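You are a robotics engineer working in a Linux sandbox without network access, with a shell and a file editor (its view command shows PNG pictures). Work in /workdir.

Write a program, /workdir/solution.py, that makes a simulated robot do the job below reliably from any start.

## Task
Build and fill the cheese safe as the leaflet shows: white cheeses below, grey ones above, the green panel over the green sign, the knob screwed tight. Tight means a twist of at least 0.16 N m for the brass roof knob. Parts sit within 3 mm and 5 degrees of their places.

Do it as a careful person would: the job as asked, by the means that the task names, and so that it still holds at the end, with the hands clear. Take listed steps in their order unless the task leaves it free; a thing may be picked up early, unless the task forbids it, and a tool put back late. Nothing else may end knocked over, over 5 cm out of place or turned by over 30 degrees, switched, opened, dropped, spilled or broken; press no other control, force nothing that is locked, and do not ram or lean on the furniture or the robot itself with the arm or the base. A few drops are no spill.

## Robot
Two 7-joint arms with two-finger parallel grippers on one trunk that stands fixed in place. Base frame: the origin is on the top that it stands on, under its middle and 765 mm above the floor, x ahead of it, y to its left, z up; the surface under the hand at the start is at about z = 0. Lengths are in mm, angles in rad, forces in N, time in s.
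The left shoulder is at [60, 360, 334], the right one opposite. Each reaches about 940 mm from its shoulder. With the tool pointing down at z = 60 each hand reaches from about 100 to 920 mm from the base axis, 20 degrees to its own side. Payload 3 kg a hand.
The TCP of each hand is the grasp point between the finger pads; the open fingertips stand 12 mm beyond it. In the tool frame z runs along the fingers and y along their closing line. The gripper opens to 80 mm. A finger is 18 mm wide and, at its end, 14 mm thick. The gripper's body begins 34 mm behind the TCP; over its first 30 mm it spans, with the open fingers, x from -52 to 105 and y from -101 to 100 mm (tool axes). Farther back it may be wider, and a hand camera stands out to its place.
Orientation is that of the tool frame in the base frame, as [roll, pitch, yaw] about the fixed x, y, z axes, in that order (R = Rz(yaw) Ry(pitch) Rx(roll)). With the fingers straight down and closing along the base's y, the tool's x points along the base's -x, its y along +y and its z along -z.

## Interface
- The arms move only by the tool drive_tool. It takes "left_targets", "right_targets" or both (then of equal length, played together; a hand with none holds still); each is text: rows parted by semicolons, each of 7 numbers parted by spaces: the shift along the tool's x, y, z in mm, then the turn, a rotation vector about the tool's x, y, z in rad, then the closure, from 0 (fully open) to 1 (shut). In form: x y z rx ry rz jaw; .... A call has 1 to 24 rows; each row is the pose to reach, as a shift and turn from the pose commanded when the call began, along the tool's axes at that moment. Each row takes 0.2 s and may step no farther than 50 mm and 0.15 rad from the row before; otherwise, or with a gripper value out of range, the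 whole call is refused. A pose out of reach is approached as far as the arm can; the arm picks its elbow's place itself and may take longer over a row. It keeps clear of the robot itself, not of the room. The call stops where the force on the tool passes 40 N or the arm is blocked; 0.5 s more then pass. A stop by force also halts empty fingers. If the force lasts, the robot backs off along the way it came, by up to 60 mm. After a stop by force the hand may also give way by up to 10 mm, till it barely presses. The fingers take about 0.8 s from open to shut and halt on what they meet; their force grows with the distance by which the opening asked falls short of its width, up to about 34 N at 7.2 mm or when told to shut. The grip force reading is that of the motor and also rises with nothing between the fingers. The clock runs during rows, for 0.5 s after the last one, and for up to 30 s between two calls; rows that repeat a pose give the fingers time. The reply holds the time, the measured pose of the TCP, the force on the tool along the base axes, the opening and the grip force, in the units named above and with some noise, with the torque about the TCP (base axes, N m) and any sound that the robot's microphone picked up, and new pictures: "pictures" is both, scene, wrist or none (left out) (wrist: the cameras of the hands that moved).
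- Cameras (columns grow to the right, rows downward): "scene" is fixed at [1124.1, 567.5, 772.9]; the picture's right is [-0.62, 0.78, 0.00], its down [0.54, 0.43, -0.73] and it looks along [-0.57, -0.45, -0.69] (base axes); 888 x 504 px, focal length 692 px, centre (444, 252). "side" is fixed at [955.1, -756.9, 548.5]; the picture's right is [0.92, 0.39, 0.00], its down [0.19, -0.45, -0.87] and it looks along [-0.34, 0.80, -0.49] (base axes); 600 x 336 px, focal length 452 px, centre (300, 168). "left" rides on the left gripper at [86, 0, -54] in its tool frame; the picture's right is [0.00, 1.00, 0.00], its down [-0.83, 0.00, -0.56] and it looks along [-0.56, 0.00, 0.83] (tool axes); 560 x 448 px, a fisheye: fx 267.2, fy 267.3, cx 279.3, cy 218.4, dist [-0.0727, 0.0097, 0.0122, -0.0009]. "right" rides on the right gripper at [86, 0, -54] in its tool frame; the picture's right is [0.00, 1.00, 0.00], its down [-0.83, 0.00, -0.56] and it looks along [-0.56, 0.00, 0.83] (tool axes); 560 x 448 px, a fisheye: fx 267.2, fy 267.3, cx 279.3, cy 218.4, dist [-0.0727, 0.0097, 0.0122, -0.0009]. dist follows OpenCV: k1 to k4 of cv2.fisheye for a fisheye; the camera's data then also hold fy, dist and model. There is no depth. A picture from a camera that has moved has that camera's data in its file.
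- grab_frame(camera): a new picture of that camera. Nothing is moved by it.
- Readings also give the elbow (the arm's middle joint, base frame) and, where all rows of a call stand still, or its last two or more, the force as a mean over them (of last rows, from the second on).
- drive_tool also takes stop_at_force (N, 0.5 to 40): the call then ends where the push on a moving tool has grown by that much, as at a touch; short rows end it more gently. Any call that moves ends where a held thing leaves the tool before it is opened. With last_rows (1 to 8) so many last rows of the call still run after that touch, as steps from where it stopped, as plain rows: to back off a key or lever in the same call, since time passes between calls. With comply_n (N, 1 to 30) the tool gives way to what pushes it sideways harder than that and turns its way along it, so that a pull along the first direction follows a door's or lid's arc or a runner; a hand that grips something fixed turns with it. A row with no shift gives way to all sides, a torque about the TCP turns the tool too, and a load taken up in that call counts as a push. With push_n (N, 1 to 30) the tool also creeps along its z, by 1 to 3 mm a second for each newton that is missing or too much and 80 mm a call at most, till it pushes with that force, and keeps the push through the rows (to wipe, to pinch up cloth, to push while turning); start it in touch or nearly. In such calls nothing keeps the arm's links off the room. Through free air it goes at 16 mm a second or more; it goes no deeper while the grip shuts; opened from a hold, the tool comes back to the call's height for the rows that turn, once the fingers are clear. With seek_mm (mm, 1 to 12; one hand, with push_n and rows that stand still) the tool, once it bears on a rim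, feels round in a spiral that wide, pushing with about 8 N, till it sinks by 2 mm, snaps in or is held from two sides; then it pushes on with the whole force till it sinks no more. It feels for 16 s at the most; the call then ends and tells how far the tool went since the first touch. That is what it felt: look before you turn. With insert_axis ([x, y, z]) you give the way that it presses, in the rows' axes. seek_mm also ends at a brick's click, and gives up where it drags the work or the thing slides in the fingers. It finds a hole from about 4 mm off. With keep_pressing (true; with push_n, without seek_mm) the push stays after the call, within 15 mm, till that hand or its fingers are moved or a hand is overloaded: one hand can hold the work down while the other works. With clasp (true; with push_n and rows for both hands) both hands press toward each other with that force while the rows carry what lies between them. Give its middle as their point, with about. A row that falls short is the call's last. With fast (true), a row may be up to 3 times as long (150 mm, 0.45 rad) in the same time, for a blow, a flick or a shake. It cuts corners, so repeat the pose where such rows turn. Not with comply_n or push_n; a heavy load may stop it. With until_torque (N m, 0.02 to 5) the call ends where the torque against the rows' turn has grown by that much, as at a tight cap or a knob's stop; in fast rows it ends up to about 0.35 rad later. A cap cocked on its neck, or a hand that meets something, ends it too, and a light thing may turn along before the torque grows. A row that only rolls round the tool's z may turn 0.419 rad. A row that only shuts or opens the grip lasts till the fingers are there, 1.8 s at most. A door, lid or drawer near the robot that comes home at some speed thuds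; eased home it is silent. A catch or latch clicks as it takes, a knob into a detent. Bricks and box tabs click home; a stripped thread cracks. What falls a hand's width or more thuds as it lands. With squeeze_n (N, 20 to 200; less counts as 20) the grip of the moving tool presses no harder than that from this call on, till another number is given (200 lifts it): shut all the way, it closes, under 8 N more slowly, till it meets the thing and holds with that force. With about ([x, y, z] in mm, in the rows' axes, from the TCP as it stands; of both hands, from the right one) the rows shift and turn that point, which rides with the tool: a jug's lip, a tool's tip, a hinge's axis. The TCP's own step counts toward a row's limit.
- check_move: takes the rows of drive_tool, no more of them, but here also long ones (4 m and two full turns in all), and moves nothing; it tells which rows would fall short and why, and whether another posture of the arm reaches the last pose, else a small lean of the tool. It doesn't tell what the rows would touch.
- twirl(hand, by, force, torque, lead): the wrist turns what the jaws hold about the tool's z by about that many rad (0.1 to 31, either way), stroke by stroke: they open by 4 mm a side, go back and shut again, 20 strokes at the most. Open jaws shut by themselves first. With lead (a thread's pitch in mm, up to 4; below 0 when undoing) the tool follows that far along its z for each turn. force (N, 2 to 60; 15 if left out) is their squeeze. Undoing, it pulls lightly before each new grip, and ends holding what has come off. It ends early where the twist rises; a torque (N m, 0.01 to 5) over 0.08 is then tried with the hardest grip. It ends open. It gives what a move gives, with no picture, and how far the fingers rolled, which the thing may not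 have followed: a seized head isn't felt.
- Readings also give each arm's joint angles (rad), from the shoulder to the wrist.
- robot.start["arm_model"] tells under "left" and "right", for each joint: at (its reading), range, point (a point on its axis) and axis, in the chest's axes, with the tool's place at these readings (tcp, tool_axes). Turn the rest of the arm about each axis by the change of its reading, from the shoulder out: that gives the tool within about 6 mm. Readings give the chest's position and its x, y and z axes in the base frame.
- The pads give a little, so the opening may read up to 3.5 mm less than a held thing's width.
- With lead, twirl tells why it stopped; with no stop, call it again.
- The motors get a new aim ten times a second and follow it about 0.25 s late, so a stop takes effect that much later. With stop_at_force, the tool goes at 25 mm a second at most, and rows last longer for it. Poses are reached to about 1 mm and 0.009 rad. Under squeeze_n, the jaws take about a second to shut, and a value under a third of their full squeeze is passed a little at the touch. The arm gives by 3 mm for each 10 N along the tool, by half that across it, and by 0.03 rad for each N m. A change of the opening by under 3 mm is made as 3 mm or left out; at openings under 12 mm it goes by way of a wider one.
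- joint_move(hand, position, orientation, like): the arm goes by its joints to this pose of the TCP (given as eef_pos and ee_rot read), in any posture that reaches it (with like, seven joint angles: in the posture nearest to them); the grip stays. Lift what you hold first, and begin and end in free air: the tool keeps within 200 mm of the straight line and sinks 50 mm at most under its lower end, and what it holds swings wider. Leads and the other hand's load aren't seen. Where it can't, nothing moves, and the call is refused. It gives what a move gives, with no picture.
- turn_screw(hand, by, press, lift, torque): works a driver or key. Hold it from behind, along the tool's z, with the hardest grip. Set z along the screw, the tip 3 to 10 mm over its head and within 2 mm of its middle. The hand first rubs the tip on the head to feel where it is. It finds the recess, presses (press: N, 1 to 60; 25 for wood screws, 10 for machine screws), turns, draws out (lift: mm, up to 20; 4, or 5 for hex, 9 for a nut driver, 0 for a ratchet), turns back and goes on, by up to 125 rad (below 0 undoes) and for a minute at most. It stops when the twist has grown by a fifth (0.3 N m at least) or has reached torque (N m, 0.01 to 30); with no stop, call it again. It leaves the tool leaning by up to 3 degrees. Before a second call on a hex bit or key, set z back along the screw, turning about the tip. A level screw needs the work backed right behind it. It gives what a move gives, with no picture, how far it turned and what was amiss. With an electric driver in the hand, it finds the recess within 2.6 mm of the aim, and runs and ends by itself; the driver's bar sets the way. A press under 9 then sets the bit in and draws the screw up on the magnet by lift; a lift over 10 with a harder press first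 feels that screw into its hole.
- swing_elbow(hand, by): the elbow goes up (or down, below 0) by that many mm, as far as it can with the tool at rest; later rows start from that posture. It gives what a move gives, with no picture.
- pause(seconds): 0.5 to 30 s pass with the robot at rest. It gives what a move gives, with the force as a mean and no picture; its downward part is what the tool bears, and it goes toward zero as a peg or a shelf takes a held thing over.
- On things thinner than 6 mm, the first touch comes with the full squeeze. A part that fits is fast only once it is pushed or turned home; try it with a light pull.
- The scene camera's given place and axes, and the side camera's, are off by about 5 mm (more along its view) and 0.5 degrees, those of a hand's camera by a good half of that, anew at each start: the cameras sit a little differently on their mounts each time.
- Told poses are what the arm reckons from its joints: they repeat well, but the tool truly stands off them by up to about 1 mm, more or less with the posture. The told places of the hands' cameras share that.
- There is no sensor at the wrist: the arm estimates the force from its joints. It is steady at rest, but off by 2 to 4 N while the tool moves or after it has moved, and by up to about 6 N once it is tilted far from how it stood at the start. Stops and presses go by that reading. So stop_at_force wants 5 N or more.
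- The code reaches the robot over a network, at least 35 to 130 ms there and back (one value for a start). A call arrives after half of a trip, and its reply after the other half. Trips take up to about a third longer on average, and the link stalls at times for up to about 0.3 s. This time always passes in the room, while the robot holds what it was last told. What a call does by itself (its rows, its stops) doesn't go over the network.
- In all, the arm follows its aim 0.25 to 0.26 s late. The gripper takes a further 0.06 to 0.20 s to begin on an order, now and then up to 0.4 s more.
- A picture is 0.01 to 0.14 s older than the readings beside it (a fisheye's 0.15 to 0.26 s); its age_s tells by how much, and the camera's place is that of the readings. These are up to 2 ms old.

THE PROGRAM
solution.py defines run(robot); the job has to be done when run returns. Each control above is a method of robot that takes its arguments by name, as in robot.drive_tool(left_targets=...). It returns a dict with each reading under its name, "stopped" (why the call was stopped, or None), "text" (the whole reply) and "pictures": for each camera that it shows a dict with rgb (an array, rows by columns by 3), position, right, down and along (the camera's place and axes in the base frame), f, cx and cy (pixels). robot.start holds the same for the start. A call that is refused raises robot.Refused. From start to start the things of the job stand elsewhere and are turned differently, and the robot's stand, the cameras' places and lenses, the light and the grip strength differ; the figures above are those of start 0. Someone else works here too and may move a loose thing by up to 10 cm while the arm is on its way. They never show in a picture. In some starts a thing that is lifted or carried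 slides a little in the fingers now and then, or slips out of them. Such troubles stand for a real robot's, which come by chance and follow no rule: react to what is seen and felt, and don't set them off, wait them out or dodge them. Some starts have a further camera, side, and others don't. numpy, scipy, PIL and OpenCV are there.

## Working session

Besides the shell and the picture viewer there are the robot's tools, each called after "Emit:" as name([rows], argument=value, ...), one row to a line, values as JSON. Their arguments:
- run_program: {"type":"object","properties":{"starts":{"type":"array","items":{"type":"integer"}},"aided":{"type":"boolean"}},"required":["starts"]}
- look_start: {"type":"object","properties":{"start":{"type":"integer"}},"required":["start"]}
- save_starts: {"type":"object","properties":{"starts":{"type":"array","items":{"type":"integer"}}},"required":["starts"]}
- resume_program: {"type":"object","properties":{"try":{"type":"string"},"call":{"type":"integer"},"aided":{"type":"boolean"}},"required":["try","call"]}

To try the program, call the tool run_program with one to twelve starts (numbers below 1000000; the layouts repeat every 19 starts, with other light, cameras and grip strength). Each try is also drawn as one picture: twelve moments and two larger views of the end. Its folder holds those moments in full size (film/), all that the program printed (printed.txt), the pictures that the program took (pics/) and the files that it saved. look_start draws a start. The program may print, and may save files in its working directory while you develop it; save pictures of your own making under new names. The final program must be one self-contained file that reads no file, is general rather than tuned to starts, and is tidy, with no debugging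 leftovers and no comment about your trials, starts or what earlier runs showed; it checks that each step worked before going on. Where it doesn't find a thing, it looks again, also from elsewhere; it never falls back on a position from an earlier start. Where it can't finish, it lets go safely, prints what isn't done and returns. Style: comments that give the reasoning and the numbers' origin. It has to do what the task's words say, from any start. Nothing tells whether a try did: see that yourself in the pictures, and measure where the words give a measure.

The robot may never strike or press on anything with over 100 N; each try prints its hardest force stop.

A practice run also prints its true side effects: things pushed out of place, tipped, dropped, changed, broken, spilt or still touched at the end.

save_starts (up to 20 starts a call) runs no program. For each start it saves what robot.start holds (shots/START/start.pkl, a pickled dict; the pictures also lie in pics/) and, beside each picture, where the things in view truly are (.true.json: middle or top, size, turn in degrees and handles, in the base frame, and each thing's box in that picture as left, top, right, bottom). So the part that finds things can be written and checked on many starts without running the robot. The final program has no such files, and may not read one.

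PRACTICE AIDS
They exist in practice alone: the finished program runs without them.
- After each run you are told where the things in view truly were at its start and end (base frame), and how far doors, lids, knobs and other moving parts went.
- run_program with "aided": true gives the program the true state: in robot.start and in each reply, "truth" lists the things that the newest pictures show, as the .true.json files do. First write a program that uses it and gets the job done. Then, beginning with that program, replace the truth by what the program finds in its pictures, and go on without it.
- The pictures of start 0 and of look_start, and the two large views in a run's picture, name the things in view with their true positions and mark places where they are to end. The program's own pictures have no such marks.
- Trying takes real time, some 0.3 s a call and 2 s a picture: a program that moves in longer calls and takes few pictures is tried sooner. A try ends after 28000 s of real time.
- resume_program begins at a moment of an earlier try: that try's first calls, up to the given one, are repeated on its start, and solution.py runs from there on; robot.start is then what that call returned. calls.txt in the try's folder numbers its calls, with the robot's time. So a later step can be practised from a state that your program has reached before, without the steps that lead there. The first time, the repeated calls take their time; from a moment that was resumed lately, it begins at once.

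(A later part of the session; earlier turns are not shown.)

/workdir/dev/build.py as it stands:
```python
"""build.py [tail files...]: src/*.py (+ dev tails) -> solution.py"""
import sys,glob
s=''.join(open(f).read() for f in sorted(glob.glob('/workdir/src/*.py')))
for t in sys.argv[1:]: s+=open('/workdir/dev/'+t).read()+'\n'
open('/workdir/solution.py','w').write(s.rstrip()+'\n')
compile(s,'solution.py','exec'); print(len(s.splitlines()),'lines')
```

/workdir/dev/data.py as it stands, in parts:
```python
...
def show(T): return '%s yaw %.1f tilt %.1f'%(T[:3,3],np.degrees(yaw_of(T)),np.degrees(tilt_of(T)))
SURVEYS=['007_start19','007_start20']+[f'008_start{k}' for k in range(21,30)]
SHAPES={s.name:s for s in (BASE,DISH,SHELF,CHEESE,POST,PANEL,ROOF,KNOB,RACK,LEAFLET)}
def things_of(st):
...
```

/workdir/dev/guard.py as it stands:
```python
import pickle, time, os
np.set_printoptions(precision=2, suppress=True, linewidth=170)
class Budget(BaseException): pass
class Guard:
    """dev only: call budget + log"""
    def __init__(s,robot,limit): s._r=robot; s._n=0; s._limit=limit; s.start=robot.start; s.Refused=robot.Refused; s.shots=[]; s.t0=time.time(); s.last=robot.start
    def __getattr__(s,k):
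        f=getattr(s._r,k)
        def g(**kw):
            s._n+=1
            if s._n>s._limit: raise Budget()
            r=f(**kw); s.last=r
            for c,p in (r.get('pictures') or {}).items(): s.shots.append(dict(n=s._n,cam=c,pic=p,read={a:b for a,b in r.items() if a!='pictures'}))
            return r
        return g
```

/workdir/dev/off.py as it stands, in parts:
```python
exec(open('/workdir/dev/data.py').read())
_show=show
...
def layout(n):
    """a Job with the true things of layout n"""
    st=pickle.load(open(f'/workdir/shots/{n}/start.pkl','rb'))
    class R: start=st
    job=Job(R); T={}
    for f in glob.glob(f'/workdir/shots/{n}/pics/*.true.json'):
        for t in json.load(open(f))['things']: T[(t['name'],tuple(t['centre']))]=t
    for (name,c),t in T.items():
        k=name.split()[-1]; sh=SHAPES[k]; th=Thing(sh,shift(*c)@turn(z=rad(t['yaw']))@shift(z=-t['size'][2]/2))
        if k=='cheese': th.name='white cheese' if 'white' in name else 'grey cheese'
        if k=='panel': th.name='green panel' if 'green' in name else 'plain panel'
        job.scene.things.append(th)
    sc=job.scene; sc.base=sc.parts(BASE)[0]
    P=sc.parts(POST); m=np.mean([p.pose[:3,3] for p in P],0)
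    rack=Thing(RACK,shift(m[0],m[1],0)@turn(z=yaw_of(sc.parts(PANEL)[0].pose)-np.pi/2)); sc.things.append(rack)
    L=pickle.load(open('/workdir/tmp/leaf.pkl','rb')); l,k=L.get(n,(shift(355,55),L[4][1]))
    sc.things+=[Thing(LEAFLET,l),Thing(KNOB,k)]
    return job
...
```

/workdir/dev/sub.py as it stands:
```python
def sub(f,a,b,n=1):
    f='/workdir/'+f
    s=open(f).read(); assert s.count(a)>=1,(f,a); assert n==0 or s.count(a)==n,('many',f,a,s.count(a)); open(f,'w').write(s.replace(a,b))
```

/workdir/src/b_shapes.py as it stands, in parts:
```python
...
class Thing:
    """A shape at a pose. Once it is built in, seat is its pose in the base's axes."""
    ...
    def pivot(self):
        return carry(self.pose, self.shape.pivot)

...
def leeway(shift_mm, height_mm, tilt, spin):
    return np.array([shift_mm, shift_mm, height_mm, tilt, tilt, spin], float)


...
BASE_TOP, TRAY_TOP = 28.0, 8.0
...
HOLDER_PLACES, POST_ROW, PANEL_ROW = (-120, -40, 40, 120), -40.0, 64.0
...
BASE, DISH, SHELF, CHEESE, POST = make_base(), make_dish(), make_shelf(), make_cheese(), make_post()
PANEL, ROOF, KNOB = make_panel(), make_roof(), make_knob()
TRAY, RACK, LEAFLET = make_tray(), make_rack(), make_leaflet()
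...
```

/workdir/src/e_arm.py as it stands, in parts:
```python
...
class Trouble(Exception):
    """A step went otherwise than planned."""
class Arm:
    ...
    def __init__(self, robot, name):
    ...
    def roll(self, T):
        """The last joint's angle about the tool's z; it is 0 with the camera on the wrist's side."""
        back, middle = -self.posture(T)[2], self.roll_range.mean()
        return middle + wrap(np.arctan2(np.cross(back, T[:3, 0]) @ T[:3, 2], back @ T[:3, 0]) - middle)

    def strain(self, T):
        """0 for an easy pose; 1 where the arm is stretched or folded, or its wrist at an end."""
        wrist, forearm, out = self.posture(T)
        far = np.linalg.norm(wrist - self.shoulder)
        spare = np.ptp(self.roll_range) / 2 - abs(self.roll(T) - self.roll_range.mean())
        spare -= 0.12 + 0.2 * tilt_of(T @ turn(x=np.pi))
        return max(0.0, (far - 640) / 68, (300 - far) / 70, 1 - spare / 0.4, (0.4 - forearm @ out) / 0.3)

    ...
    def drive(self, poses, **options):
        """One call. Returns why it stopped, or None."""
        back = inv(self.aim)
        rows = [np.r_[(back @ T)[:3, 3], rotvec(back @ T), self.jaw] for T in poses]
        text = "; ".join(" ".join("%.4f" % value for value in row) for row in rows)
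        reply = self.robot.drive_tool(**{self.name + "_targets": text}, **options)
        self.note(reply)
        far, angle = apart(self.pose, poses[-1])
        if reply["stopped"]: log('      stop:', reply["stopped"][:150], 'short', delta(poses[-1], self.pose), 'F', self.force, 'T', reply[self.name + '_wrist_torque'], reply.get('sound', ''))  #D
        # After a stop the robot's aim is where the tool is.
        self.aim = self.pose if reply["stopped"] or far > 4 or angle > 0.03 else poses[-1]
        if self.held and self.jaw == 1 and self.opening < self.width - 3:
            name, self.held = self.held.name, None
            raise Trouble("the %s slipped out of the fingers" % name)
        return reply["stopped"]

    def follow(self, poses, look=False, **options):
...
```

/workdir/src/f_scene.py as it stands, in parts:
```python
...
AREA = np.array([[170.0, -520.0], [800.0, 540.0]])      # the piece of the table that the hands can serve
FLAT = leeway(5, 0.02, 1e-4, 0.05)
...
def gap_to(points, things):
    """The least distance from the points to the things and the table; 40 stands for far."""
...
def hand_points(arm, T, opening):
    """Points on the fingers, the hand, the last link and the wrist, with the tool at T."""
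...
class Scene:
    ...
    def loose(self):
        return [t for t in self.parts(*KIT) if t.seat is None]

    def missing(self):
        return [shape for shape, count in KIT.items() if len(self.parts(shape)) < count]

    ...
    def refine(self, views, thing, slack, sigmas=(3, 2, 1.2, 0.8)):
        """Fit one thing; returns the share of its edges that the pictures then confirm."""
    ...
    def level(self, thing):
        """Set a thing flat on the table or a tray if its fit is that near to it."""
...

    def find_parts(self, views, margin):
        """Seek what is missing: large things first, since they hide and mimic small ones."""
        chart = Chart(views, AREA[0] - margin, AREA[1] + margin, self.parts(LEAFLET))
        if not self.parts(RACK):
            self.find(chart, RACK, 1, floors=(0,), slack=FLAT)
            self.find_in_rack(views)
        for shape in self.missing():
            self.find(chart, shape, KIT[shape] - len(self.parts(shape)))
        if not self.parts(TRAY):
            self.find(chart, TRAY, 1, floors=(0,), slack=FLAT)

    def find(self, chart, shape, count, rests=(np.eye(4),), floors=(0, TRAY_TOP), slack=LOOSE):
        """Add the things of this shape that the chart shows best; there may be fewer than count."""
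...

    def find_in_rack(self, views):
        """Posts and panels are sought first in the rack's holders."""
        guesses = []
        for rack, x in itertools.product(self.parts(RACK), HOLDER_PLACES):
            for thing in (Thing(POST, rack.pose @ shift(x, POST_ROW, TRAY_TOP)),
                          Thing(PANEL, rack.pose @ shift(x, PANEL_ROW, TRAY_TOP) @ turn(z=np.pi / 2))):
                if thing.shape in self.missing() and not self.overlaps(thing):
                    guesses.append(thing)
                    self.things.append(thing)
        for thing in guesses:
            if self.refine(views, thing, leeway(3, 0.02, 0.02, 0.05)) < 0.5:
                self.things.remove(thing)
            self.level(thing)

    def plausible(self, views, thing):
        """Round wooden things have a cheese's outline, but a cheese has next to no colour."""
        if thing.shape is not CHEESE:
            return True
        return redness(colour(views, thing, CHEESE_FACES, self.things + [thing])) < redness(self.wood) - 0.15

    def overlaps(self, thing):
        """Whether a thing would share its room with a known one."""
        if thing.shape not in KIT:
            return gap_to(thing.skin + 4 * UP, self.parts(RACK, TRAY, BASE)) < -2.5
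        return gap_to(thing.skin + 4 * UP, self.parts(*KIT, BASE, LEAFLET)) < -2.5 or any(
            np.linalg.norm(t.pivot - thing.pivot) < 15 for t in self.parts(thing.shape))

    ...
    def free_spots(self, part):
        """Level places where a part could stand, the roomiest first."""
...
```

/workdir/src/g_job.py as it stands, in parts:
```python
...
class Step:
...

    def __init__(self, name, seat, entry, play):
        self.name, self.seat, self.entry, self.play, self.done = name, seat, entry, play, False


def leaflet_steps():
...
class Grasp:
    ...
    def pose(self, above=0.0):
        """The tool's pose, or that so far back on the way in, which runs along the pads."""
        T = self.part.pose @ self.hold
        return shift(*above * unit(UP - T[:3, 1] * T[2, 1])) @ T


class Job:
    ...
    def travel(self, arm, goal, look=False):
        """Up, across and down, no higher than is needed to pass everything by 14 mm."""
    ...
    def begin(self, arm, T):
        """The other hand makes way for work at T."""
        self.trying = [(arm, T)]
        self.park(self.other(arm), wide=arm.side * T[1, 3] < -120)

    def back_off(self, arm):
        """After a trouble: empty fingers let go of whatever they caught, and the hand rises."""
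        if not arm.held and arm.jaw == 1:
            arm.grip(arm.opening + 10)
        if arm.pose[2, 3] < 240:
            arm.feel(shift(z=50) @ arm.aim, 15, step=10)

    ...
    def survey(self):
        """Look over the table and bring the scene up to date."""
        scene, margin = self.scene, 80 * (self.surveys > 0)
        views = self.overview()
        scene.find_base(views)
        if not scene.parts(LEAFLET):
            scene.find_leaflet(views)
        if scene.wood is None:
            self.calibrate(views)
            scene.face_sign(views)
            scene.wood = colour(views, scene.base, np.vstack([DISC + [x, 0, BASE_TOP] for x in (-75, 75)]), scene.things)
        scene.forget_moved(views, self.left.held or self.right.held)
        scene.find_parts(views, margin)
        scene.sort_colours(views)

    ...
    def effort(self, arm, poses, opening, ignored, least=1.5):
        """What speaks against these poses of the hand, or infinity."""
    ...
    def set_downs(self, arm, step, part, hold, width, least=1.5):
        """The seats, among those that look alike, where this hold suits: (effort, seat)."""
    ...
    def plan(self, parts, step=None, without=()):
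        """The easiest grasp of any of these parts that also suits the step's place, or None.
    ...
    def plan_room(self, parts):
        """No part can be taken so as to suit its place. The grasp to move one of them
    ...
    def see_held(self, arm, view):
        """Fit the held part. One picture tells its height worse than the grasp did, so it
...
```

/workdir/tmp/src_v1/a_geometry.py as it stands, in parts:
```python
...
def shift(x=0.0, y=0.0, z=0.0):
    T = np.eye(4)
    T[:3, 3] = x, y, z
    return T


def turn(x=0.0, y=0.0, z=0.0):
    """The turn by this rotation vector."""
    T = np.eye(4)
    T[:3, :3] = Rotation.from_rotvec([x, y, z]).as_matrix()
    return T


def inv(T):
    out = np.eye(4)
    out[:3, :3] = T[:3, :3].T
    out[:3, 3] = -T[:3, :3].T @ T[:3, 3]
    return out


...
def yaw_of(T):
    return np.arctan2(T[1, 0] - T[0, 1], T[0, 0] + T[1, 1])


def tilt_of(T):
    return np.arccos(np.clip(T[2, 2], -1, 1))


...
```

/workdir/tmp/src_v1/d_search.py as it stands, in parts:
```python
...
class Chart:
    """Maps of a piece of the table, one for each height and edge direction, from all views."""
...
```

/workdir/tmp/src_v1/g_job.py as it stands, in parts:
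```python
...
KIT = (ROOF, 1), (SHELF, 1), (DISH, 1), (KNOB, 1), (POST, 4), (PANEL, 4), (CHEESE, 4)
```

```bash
    def lower(self, arm, goal, entry):
        """Lower the held part till it bears on something. Stops act 0.25 s late, so it creeps
        where it may touch. Cheese dents from 7 N on and is let go just short of its place."""
        legs = [(0.3, 2)] if arm.held.shape is CHEESE else [(entry - 3, 1), (3, 4), (-4, 1)]
        for height, pace in legs:
            way = self.height(arm, goal) - height
            if way > 0 and (arm.feel(shift(z=-way) @ arm.aim, 7, pace) or self.height(arm, goal) > height + 2):
                break
        log('  down: h %.1f' % self.height(arm, goal), arm.force)  #D

    def let_go(self, arm):
        """Open and rise; returns the view of what was left there."""
        arm.grip(arm.width + 12)
        arm.held = None
        return arm.move(shift(z=8) @ arm.aim, shift(z=45) @ arm.aim, step=15, look=True)

    def place(self, arm, step):
        part, scene = arm.held, self.scene
        hold = inv(arm.in_hand)
        effort, seat = min(self.set_downs(arm, step, part, hold, arm.width, least=-1),
                           key=lambda o: o[0] + 0.3 * abs(arm.roll(scene.base.pose @ o[1] @ hold) - arm.roll(arm.aim)))
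        if effort == np.inf:
            self.chances = 0
            raise Trouble("the %s cannot be set in as it is held" % part.name)

        def over(height):
            return shift(z=step.entry + height) @ scene.base.pose @ seat @ inv(arm.in_hand)

        def see(view):
            self.see_held(arm, view)
            self.see_safe(view)

        def is_in():
            # The knob goes half way down the stud before its thread begins.
            limit = 9 if part.shape is KNOB else min(2.5, step.entry - 2)
            return self.height(arm, scene.base.pose @ seat) < limit

        self.begin(arm, over(-step.entry))
        # Cheese passes the tab beside its ring; the roof would hide the safe and looks from aside.
        first = over(36 if part.shape is CHEESE else 20) @ shift(x=-35 * (part.shape is ROOF))
        see(self.travel(arm, first, look=True))
        if step.play < 1 and part.shape is not ROOF:
            see(arm.move(over(3), step=10, look=True))
        # What bears on a rim is looked at again, and then tried a little to each side.
        for x, y in ((0, 0), (0, 0), (0.9, 0), (-0.9, 0), (0, 0.8), (0, -0.8)):
            arm.settle(over(2.5) @ shift(x, y), carry(arm.in_hand @ inv(seat) @ step.seat, np.zeros(3)), step.play / 2.5)
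            log('  settled', delta(scene.base.pose @ seat, part.pose))  #D
            self.lower(arm, scene.base.pose @ seat, step.entry)
            if not is_in():
                see(arm.look())
            if is_in():
                break
            arm.move(shift(z=step.entry + 3 - self.height(arm, scene.base.pose @ seat)) @ arm.aim, step=5)
        else:
            raise Trouble("the %s does not go in" % part.name)
        if part.shape is KNOB:
            self.tighten(arm)
        view = self.let_go(arm)
        part.pose, part.flat = scene.base.pose @ seat, False
        self.confirm(view, step, part, seat)

    def tighten(self, arm):
        """The thread is six turns long. A twist that rises within the first two means that the
        knob is cocked. The twist reads up to 0.08 N m off, hence 0.25 for the 0.16 asked."""
        rolled = 0.0
        for _ in range(8):
            angle, stopped = arm.twirl(15, 0.25)
            rolled += angle
            if stopped and rolled > 4 * np.pi:
                return
            if stopped:
                arm.twirl(-rolled - 3, 0.25)
                rolled = 0.0
            if rolled > 20 * np.pi:
                break
        self.let_go(arm)
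        raise Trouble("the knob does not come tight")

    def confirm(self, view, step, part, seat):
        """The part is in if the picture fits no other pose clearly better than its seat.
        The knob has already shown by its twist that it is."""
        scene = self.scene
        self.see_safe(view)
        seated = scene.trial(view, part, scene.base.pose @ seat, leeway(0.6, 0.4, 0.01, 0.2 if part.shape is KNOB else 0.01))[0]
        free, part.pose = scene.trial(view, part, scene.base.pose @ seat, LOOSE)
        log('  check %.2f free %.2f' % (seated, free), delta(scene.base.pose @ seat, part.pose))  #D
        if seated < max(SEEN, free - 0.15) and part.shape is not KNOB:
            raise Trouble("the %s does not sit in its place" % part.name)
        part.seat, part.pose, step.done = seat, scene.base.pose @ seat, True

    def set_aside(self, arm):
        """Stand the held part upright on a free spot."""
        part, hold = arm.held, inv(arm.in_hand)
        turns = [turn(z=k * np.pi / 6) @ up for k in range(12) for up in (part.shape.twins[0], part.shape.twins[-1])]
        for spot in self.scene.free_spots(part):
            goals = [spot @ T for T in turns if (T @ hold)[2, 2] < -0.4]
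            efforts = [self.effort(arm, [shift(z=z) @ goal @ hold for z in (0, 20, 60)], arm.width + 12, [part])
                       + 0.3 * abs(arm.roll(goal @ hold) - arm.roll(arm.aim)) for goal in goals]
            if min(efforts, default=np.inf) < 6:
                goal = goals[np.argmin(efforts)]
                break
        else:
            raise Trouble("there is no free spot for the %s" % part.name)
        log('  aside', part.name, show(goal))  #D
        self.begin(arm, goal @ hold)
        self.see_held(arm, self.travel(arm, shift(z=20) @ goal @ hold, look=True))
        arm.move(shift(z=6) @ goal @ inv(arm.in_hand), step=6)
        self.lower(arm, goal, 3)
        if self.height(arm, goal) > 3:
            raise Trouble("the %s met something on the free spot" % part.name)
        part.flat = True
        view = self.let_go(arm)
        part.pose = goal
        self.sight(part, [view], FLAT)

    # ------------------------------------------------------------ the steps

    def advance(self, step):
        """One go at a step, from wherever the last one ended."""
        scene = self.scene
        arm = next((arm for arm in self.arms if arm.held), None)
        if not arm:
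            parts = [t for t in scene.loose() if t.name == step.name]
            if not parts:
                raise Trouble("no %s is in sight" % step.name)
            for part in parts:
                # A part that a doubtful picture disowned may sit in its place after all.
                if part.shape is not KNOB and part.shape.distance(carry(inv(scene.base.pose @ step.seat), part.skin)).max() < 2:
                    part.seat, step.done = step.seat, True
                    return
            grasp = self.plan(parts, step)
            self.chances = 2 if grasp else 0
            grasp = grasp or self.plan_room(parts)
            if not grasp:
                raise Trouble("no %s can be reached" % step.name)
            arm = grasp.arm
            self.pick(grasp)
        if self.chances:
            self.chances -= 1
            self.place(arm, step)
        else:
            self.set_aside(arm)

    def do(self, step):
        """After any trouble the hands back off and the table is looked over anew."""
        for _ in range(10):
            try:
                if self.unsure:
                    self.take_stock()
                self.advance(step)
            except (Trouble, self.robot.Refused) as trouble:
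                print("%s: %s; looking again." % (step.name, trouble))
                self.failed += self.trying
                self.trying, self.unsure = [], True
            if step.done:
                break
        return step.done

    def finish(self):
        """Whatever is still held is put down, and the hands go clear."""
        for arm, action in itertools.product(self.arms, (self.back_off, self.put_down, self.park)):
            try:
                action(arm)
            except (Trouble, self.robot.Refused) as trouble:
                print("While clearing up: %s." % trouble)

    def put_down(self, arm):
        try:
            if arm.held:
                self.set_aside(arm)
        finally:
            if arm.held:
                arm.feel(shift(z=-arm.held.skin[:, 2].min()) @ arm.aim, 7)
                self.let_go(arm)


def run(robot):
    job = Job(robot)
    for step in job.steps:
        if not job.do(step):
            break
    job.finish()
    undone = [step.name for step in job.steps if not step.done]
    print("Not done: %s." % ", ".join(undone) if undone else "The cheese safe is built and filled, and its knob is tight.")


EOF
cat > dev/t_dev.py <<'EOF'
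import json
G=None
def log(*a): print(*a,flush=True)
def show(T): return '%s yaw %.1f tilt %.1f'%(T[:3,3].round(1),np.degrees(yaw_of(T)),np.degrees(tilt_of(T)))
def delta(A,B): return '%s %s'%((B[:3,3]-A[:3,3]).round(1),np.degrees(rotvec(B@inv(A))).round(1))
SHAPES={s.name:s for s in (BASE,DISH,SHELF,CHEESE,POST,PANEL,ROOF,KNOB,RACK,TRAY,LEAFLET)}
def state(job):
    T=job.scene.things
    return dict(things=[(t.shape.name,t.name,t.pose,t.seat) for t in T],flat=[t.flat for t in T],wood=job.scene.wood,done=[s.done for s in job.steps],
                mounts={a.name:a.mount for a in job.arms},arms={a.name:(a.aim,a.jaw) for a in job.arms},n=G._n,unsure=job.unsure,surveys=job.surveys,chances=job.chances,
                held={a.name:(T.index(a.held),a.in_hand,a.width) for a in job.arms if a.held})
def restore(job,st):
    for k,(sh,name,pose,seat) in enumerate(st['things']):
        t=Thing(SHAPES[sh],pose); t.name=name; t.seat=seat; job.scene.things.append(t); t.flat=st['flat'][k] if 'flat' in st else seat is None
    if job.scene.parts(BASE): job.scene.base=job.scene.parts(BASE)[0]
    job.scene.wood=st['wood']; job.unsure=st.get('unsure',False); job.surveys=st.get('surveys',1); job.chances=st.get('chances',0)
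    for s,k in zip(job.steps,st['done']): s.done=k is not None and k is not False
    for a in job.arms:
        a.mount=st['mounts'][a.name]; a.aim,a.jaw=st['arms'][a.name]
        if a.name in st.get('held',{}): k,a.in_hand,a.width=st['held'][a.name]; a.held=job.scene.things[k]
def run(robot):
    global G
    cfg=json.load(open('/workdir/tmp/cfg.json'))
    G=Guard(robot,cfg.get('budget',1100)); states={}
    start=robot.start
    if cfg.get('resume'):
        D=pickle.load(open('/workdir/runs/%s/shots.pkl'%cfg['resume'][0],'rb')); start=D['start']
        G.start={**start,**{k:v for k,v in robot.start.items() if k!='pictures'}}
    job=Job(G); look=Arm.view; tally=[]
    def spy(arm):
        v=look(arm); G.shots[-1]['state']=state(job); return v
    Arm.view=spy
    def marked(name):
        f=getattr(Job,name)
        def g(self,*a):
            states[G._n]=state(job); log('===',name,*[x.name for x in a],'call',G._n,'t %.0f real %.0f'%(G.last['clock'],time.time()-G.t0))
            try: return f(self,*a)
            except Trouble as e: tally.append('%s@%d'%(e,G._n)); raise
        setattr(Job,name,g)
    marked('advance'); marked('take_stock')
    try:
        if cfg.get('resume'): G._n=cfg['resume'][1]; restore(job,D['states'][G._n])
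        if cfg.get('pre'): exec(cfg['pre'],globals(),locals())
        for k,step in enumerate(job.steps[:cfg.get('steps',99)]):
            if not step.done and not job.do(step): break
        job.finish()
    except Budget as e: log('BUDGET','call',G._n)
    finally:
        pickle.dump(dict(shots=G.shots,start=start,states=states,mounts={a.name:a.mount for a in job.arms}),open('shots.pkl','wb'))
        print('\n'*0+' '*300); print('done %d/16 real %.0f'%(sum(s.done for s in job.steps),time.time()-G.t0),tally)
EOF
cat dev/allplans.py; python dev/build.py guard.py t_dev.py
```

```text
exec(open('/workdir/dev/off.py').read())
log=lambda *a:None
for n in map(int,sys.argv[1:]):
    job=layout(n); t0=time.time(); row=[]
    for step in job.steps:
        parts=[t for t in job.scene.things if t.name==step.name and t.seat is None]
        g=job.plan(step,parts)
        if g is None: row.append('**%s NONE %s**'%(step.name,[p.pivot[:2] for p in parts])); p=parts[0]; seat=step.seat
        else:
            p=g.part; c,seat=min(job.set_downs(g.arm,step,p,g.hold,g.width),key=lambda o:o[0])
            things=[t for t in job.scene.things if t is not p]
            gap=min(gap_to(hand_points(g.arm,g.pose(z),g.opening),things) for z in (0,15,35,60,90))
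            if p.shape is CHEESE or gap<6 or g.arm.strain(g.pose())>.5: row.append('%s:%s p%.0f g%.0f s%.1f e%.0f'%(step.name[:2],g.arm.name[0],np.degrees(tilt_of(g.pose()@turn(x=np.pi))),gap,g.arm.strain(g.pose()),c))
        p.seat=seat; p.pose=job.scene.base.pose@seat
    print(n,'%.0fs'%(time.time()-t0),' | '.join(row),flush=True)
1771 lines
```

```bash
cd /workdir; cat > /tmp/e.py <<'EOF'
exec(open('dev/sub.py').read())
J='src/g_job.py'; S='src/f_scene.py'; A='src/e_arm.py'
sub(A,'''        if self.held and self.jaw == 1 and self.opening < self.width - 3:
            name, self.held = self.held.name, None
            raise Trouble("the %s slipped out of the fingers" % name)
        return reply["stopped"]
''','''        if self.has_lost():
            raise Trouble("the %s slipped out of the fingers" % self.held.name)
        return reply["stopped"]

    def has_lost(self):
        return self.held is not None and self.jaw == 1 and self.opening < self.width - 3
''')
sub(J,'''        if not arm.held and arm.jaw == 1:
''','''        if arm.has_lost():
            self.scene.things.remove(arm.held)
            arm.held = None
        if not arm.held and arm.jaw == 1:
''')
sub(J,'''    def set_aside(self, arm):
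        """Stand the held part upright on a free spot."""
        part, hold = arm.held, inv(arm.in_hand)
        turns = [turn(z=k * np.pi / 6) @ up for k in range(12) for up in (part.shape.twins[0], part.shape.twins[-1])]
        for spot in self.scene.free_spots(part):
            goals = [spot @ T for T in turns if (T @ hold)[2, 2] < -0.4]
            efforts = [self.effort(arm, [shift(z=z) @ goal @ hold for z in (0, 20, 60)], arm.width + 12, [part])
                       + 0.3 * abs(arm.roll(goal @ hold) - arm.roll(arm.aim)) for goal in goals]
            if min(efforts, default=np.inf) < 6:
                goal = goals[np.argmin(efforts)]
                break
        else:
            raise Trouble("there is no free spot for the %s" % part.name)
        log('  aside', part.name, show(goal))  #D
        self.begin(arm, goal @ hold)
        self.see_held(arm, self.travel(arm, shift(z=20) @ goal @ hold, look=True))
''','''    def spare_place(self, arm):
        """A pose in which the held part can stand upright, out of the way."""
        part, hold = arm.held, inv(arm.in_hand)
        turns = [turn(z=k * np.pi / 6) @ up for k in range(12) for up in (part.shape.twins[0], part.shape.twins[-1])]
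        for spot in self.scene.free_spots(part):
            goals = [spot @ T for T in turns if (T @ hold)[2, 2] < -0.4]
            efforts = [self.effort(arm, [shift(z=z) @ goal @ hold for z in (0, 20, 60)], arm.width + 12, [part])
                       + 0.3 * abs(arm.roll(goal @ hold) - arm.roll(arm.aim)) for goal in goals]
            if min(efforts, default=np.inf) < 5:
                return goals[np.argmin(efforts)]
        raise Trouble("there is no free spot for the %s" % part.name)

    def set_aside(self, arm):
        part, goal = arm.held, self.spare_place(arm)
        log('  aside', part.name, show(goal))  #D
        self.begin(arm, goal @ inv(arm.in_hand))
        self.see_held(arm, self.travel(arm, shift(z=20) @ goal @ inv(arm.in_hand), look=True))
''')
sub(S,'''    def find_parts(self, views, margin):
        """Seek what is missing: large things first, since they hide and mimic small ones."""
        chart = Chart(views, AREA[0] - margin, AREA[1] + margin, self.parts(LEAFLET))
        if not self.parts(RACK):
            self.find(chart, RACK, 1, floors=(0,), slack=FLAT)
            self.find_in_rack(views)
''','''    def find_parts(self, views, margin, step):
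        """Seek what is missing: first in the holders and in the seat that was to be filled,
        then all over; large things first, since they hide and mimic small ones."""
        chart = Chart(views, AREA[0] - margin, AREA[1] + margin, self.parts(LEAFLET))
        if not self.parts(RACK):
            self.find(chart, RACK, 1, floors=(0,), slack=FLAT)
        places = [(step.shape, self.base.pose @ step.seat)] if self.parts(*KIT) else []
        for rack, x in itertools.product(self.parts(RACK), HOLDER_PLACES):
            places.append((POST, rack.pose @ shift(x, POST_ROW, TRAY_TOP)))
            places.append((PANEL, rack.pose @ shift(x, PANEL_ROW, TRAY_TOP) @ turn(z=np.pi / 2)))
        self.find_at(views, places)
''')
sub(S,'''    def find_in_rack(self, views):
        """Posts and panels are sought first in the rack's holders."""
        guesses = []
        for rack, x in itertools.product(self.parts(RACK), HOLDER_PLACES):
            for thing in (Thing(POST, rack.pose @ shift(x, POST_ROW, TRAY_TOP)),
                          Thing(PANEL, rack.pose @ shift(x, PANEL_ROW, TRAY_TOP) @ turn(z=np.pi / 2))):
                if thing.shape in self.missing() and not self.overlaps(thing):
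                    guesses.append(thing)
                    self.things.append(thing)
        for thing in guesses:
            if self.refine(views, thing, leeway(3, 0.02, 0.02, 0.05)) < 0.5:
                self.things.remove(thing)
            self.level(thing)
''','''    def find_at(self, views, places):
        """Try these (shape, pose); all at once, since they hide one another."""
        guesses = [Thing(shape, pose) for shape, pose in places if shape in self.missing()]
        guesses = [thing for thing in guesses if not self.overlaps(thing)]
        self.things += guesses
        shares = [self.refine(views, thing, leeway(3, 0.02, 0.02, 0.05)) for thing in guesses]
        for share, thing in sorted(zip(shares, guesses), key=lambda c: c[0]):
            if share < 0.55 or len(self.parts(thing.shape)) > KIT[thing.shape] or not self.plausible(views, thing):
                self.things.remove(thing)
            self.level(thing)
        if guesses: log('   tried', np.round(shares, 2))  #D
''')
sub(J,'''    def __init__(self, name, seat, entry, play):
        self.name, self.seat, self.entry, self.play, self.done = name, seat, entry, play, False
''','''    def __init__(self, name, seat, entry, play):
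        self.name, self.seat, self.entry, self.play, self.done = name, seat, entry, play, False
        self.shape = next(shape for shape in KIT if name.endswith(shape.name))
''')
sub(J,'''        scene.find_parts(views, margin)
''','''        scene.find_parts(views, margin, next(step for step in self.steps if not step.done))
''')
sub('dev/off.py',"rack=Thing(RACK,shift(m[0],m[1],0)@turn(z=yaw_of(sc.parts(PANEL)[0].pose)-np.pi/2)); sc.things.append(rack)","rack=Thing(RACK,shift(m[0],m[1],0)@turn(z=yaw_of(sc.parts(PANEL)[0].pose)-np.pi/2)@shift(y=40)); sc.things+=[rack,Thing(TRAY,shift(m[0]-14,rack.pose[1,3]-607)@turn(z=-0.02))]")
sub('dev/data.py',"ROOF,KNOB,RACK,LEAFLET","ROOF,KNOB,RACK,TRAY,LEAFLET")
EOF
python /tmp/e.py
cat > dev/allplans.py <<'EOF'
exec(open('/workdir/dev/off.py').read())
log=lambda *a:None
for n in map(int,sys.argv[1:]):
    job=layout(n); t0=time.time(); row=[]
    for step in job.steps:
        for k in range(4):
            parts=[t for t in job.scene.loose() if t.name==step.name]
            g=job.plan(parts,step)
            if g: break
            t1=time.time(); g=job.plan_room(parts)
            if not g: break
            a=g.arm; a.held,a.in_hand,a.width,a.aim=g.part,inv(g.hold),g.width,g.pose(); was=g.part.pivot[:2]
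            try: goal=job.spare_place(a)
            except Trouble as e: row.append(str(e)); g=None; a.held=None; break
            row.append('ROOM for %s: %s %s p%.0f %s -> %s (%.0fs)'%(step.name,a.name,g.part.name,np.degrees(tilt_of(g.pose()@turn(x=np.pi))),was.round(),goal[:3,3].round(),time.time()-t1)); g.part.pose=goal; a.held=None; g=None
        if g is None: row.append('**%s NONE %s**'%(step.name,[p.pivot[:2] for p in parts])); p=parts[0]; seat=step.seat
        else:
            p=g.part; c,seat=min(job.set_downs(g.arm,step,p,g.hold,g.width),key=lambda o:o[0])
            things=[t for t in job.scene.things if t is not p]
            gap=min(gap_to(hand_points(g.arm,g.pose(z),g.opening),things) for z in (0,15,35,60,90))
            if gap<3.5 or g.arm.strain(g.pose())>.7: row.append('%s:%s p%.0f g%.1f s%.1f e%.0f'%(step.name[:7],g.arm.name[0],np.degrees(tilt_of(g.pose()@turn(x=np.pi))),gap,g.arm.strain(g.pose()),c))
        p.seat=seat; p.pose=job.scene.base.pose@seat
    print(n,'%.0fs'%(time.time()-t0),' | '.join(row),flush=True)
EOF
(timeout 550 python dev/allplans.py 2 12 17 0 1 3 4 5 6 > /tmp/p1.txt 2>&1 &) ; timeout 550 python dev/allplans.py 9 13 7 8 10 11 15 16 18 > /tmp/p2.txt 2>&1; sleep 20; cat /tmp/p1.txt /tmp/p2.txt
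```

```text
2 17s ROOM for grey cheese: left post p0 [445. 310.] -> [710. 120.   0.] (2s)
12 19s ROOM for grey cheese: left plain panel p0 [447. 413.] -> [ 610. -180.    8.] (7s) | grey ch:l p45 g2.2 s0.0 e2
17 20s ROOM for white cheese: left post p0 [605. 306.] -> [690. 120.   0.] (7s) | roof:l p0 g27.5 s0.9 e0
0 8s 
1 10s 
3 12s white c:l p45 g3.3 s0.0 e2 | roof:r p0 g29.5 s0.8 e0 | knob:r p1 g3.1 s0.6 e0
4 10s roof:r p0 g29.5 s0.8 e0
5 10s 
6 9s roof:r p0 g29.5 s0.8 e0
9 12s ROOM for knob: right knob p45 [ 530. -166.] -> [ 530. -200.    8.] (1s)
13 19s ROOM for grey cheese: left post p0 [685. 304.] -> [ 630. -160.    8.] (3s) | roof:r p0 g29.5 s0.9 e0
7 11s roof:r p0 g27.5 s0.9 e0
8 11s 
10 11s white c:l p15 g2.8 s0.0 e2 | white c:l p45 g2.2 s0.0 e2 | roof:r p0 g29.5 s0.9 e0 | knob:r p1 g3.3 s0.0 e0
11 9s 
15 10s 
16 12s grey ch:l p45 g2.0 s0.0 e2
18 10s 
```

```bash
cd /workdir; echo '{"steps":99}' > tmp/cfg.json; python dev/build.py guard.py t_dev.py
```

```text
1781 lines
```

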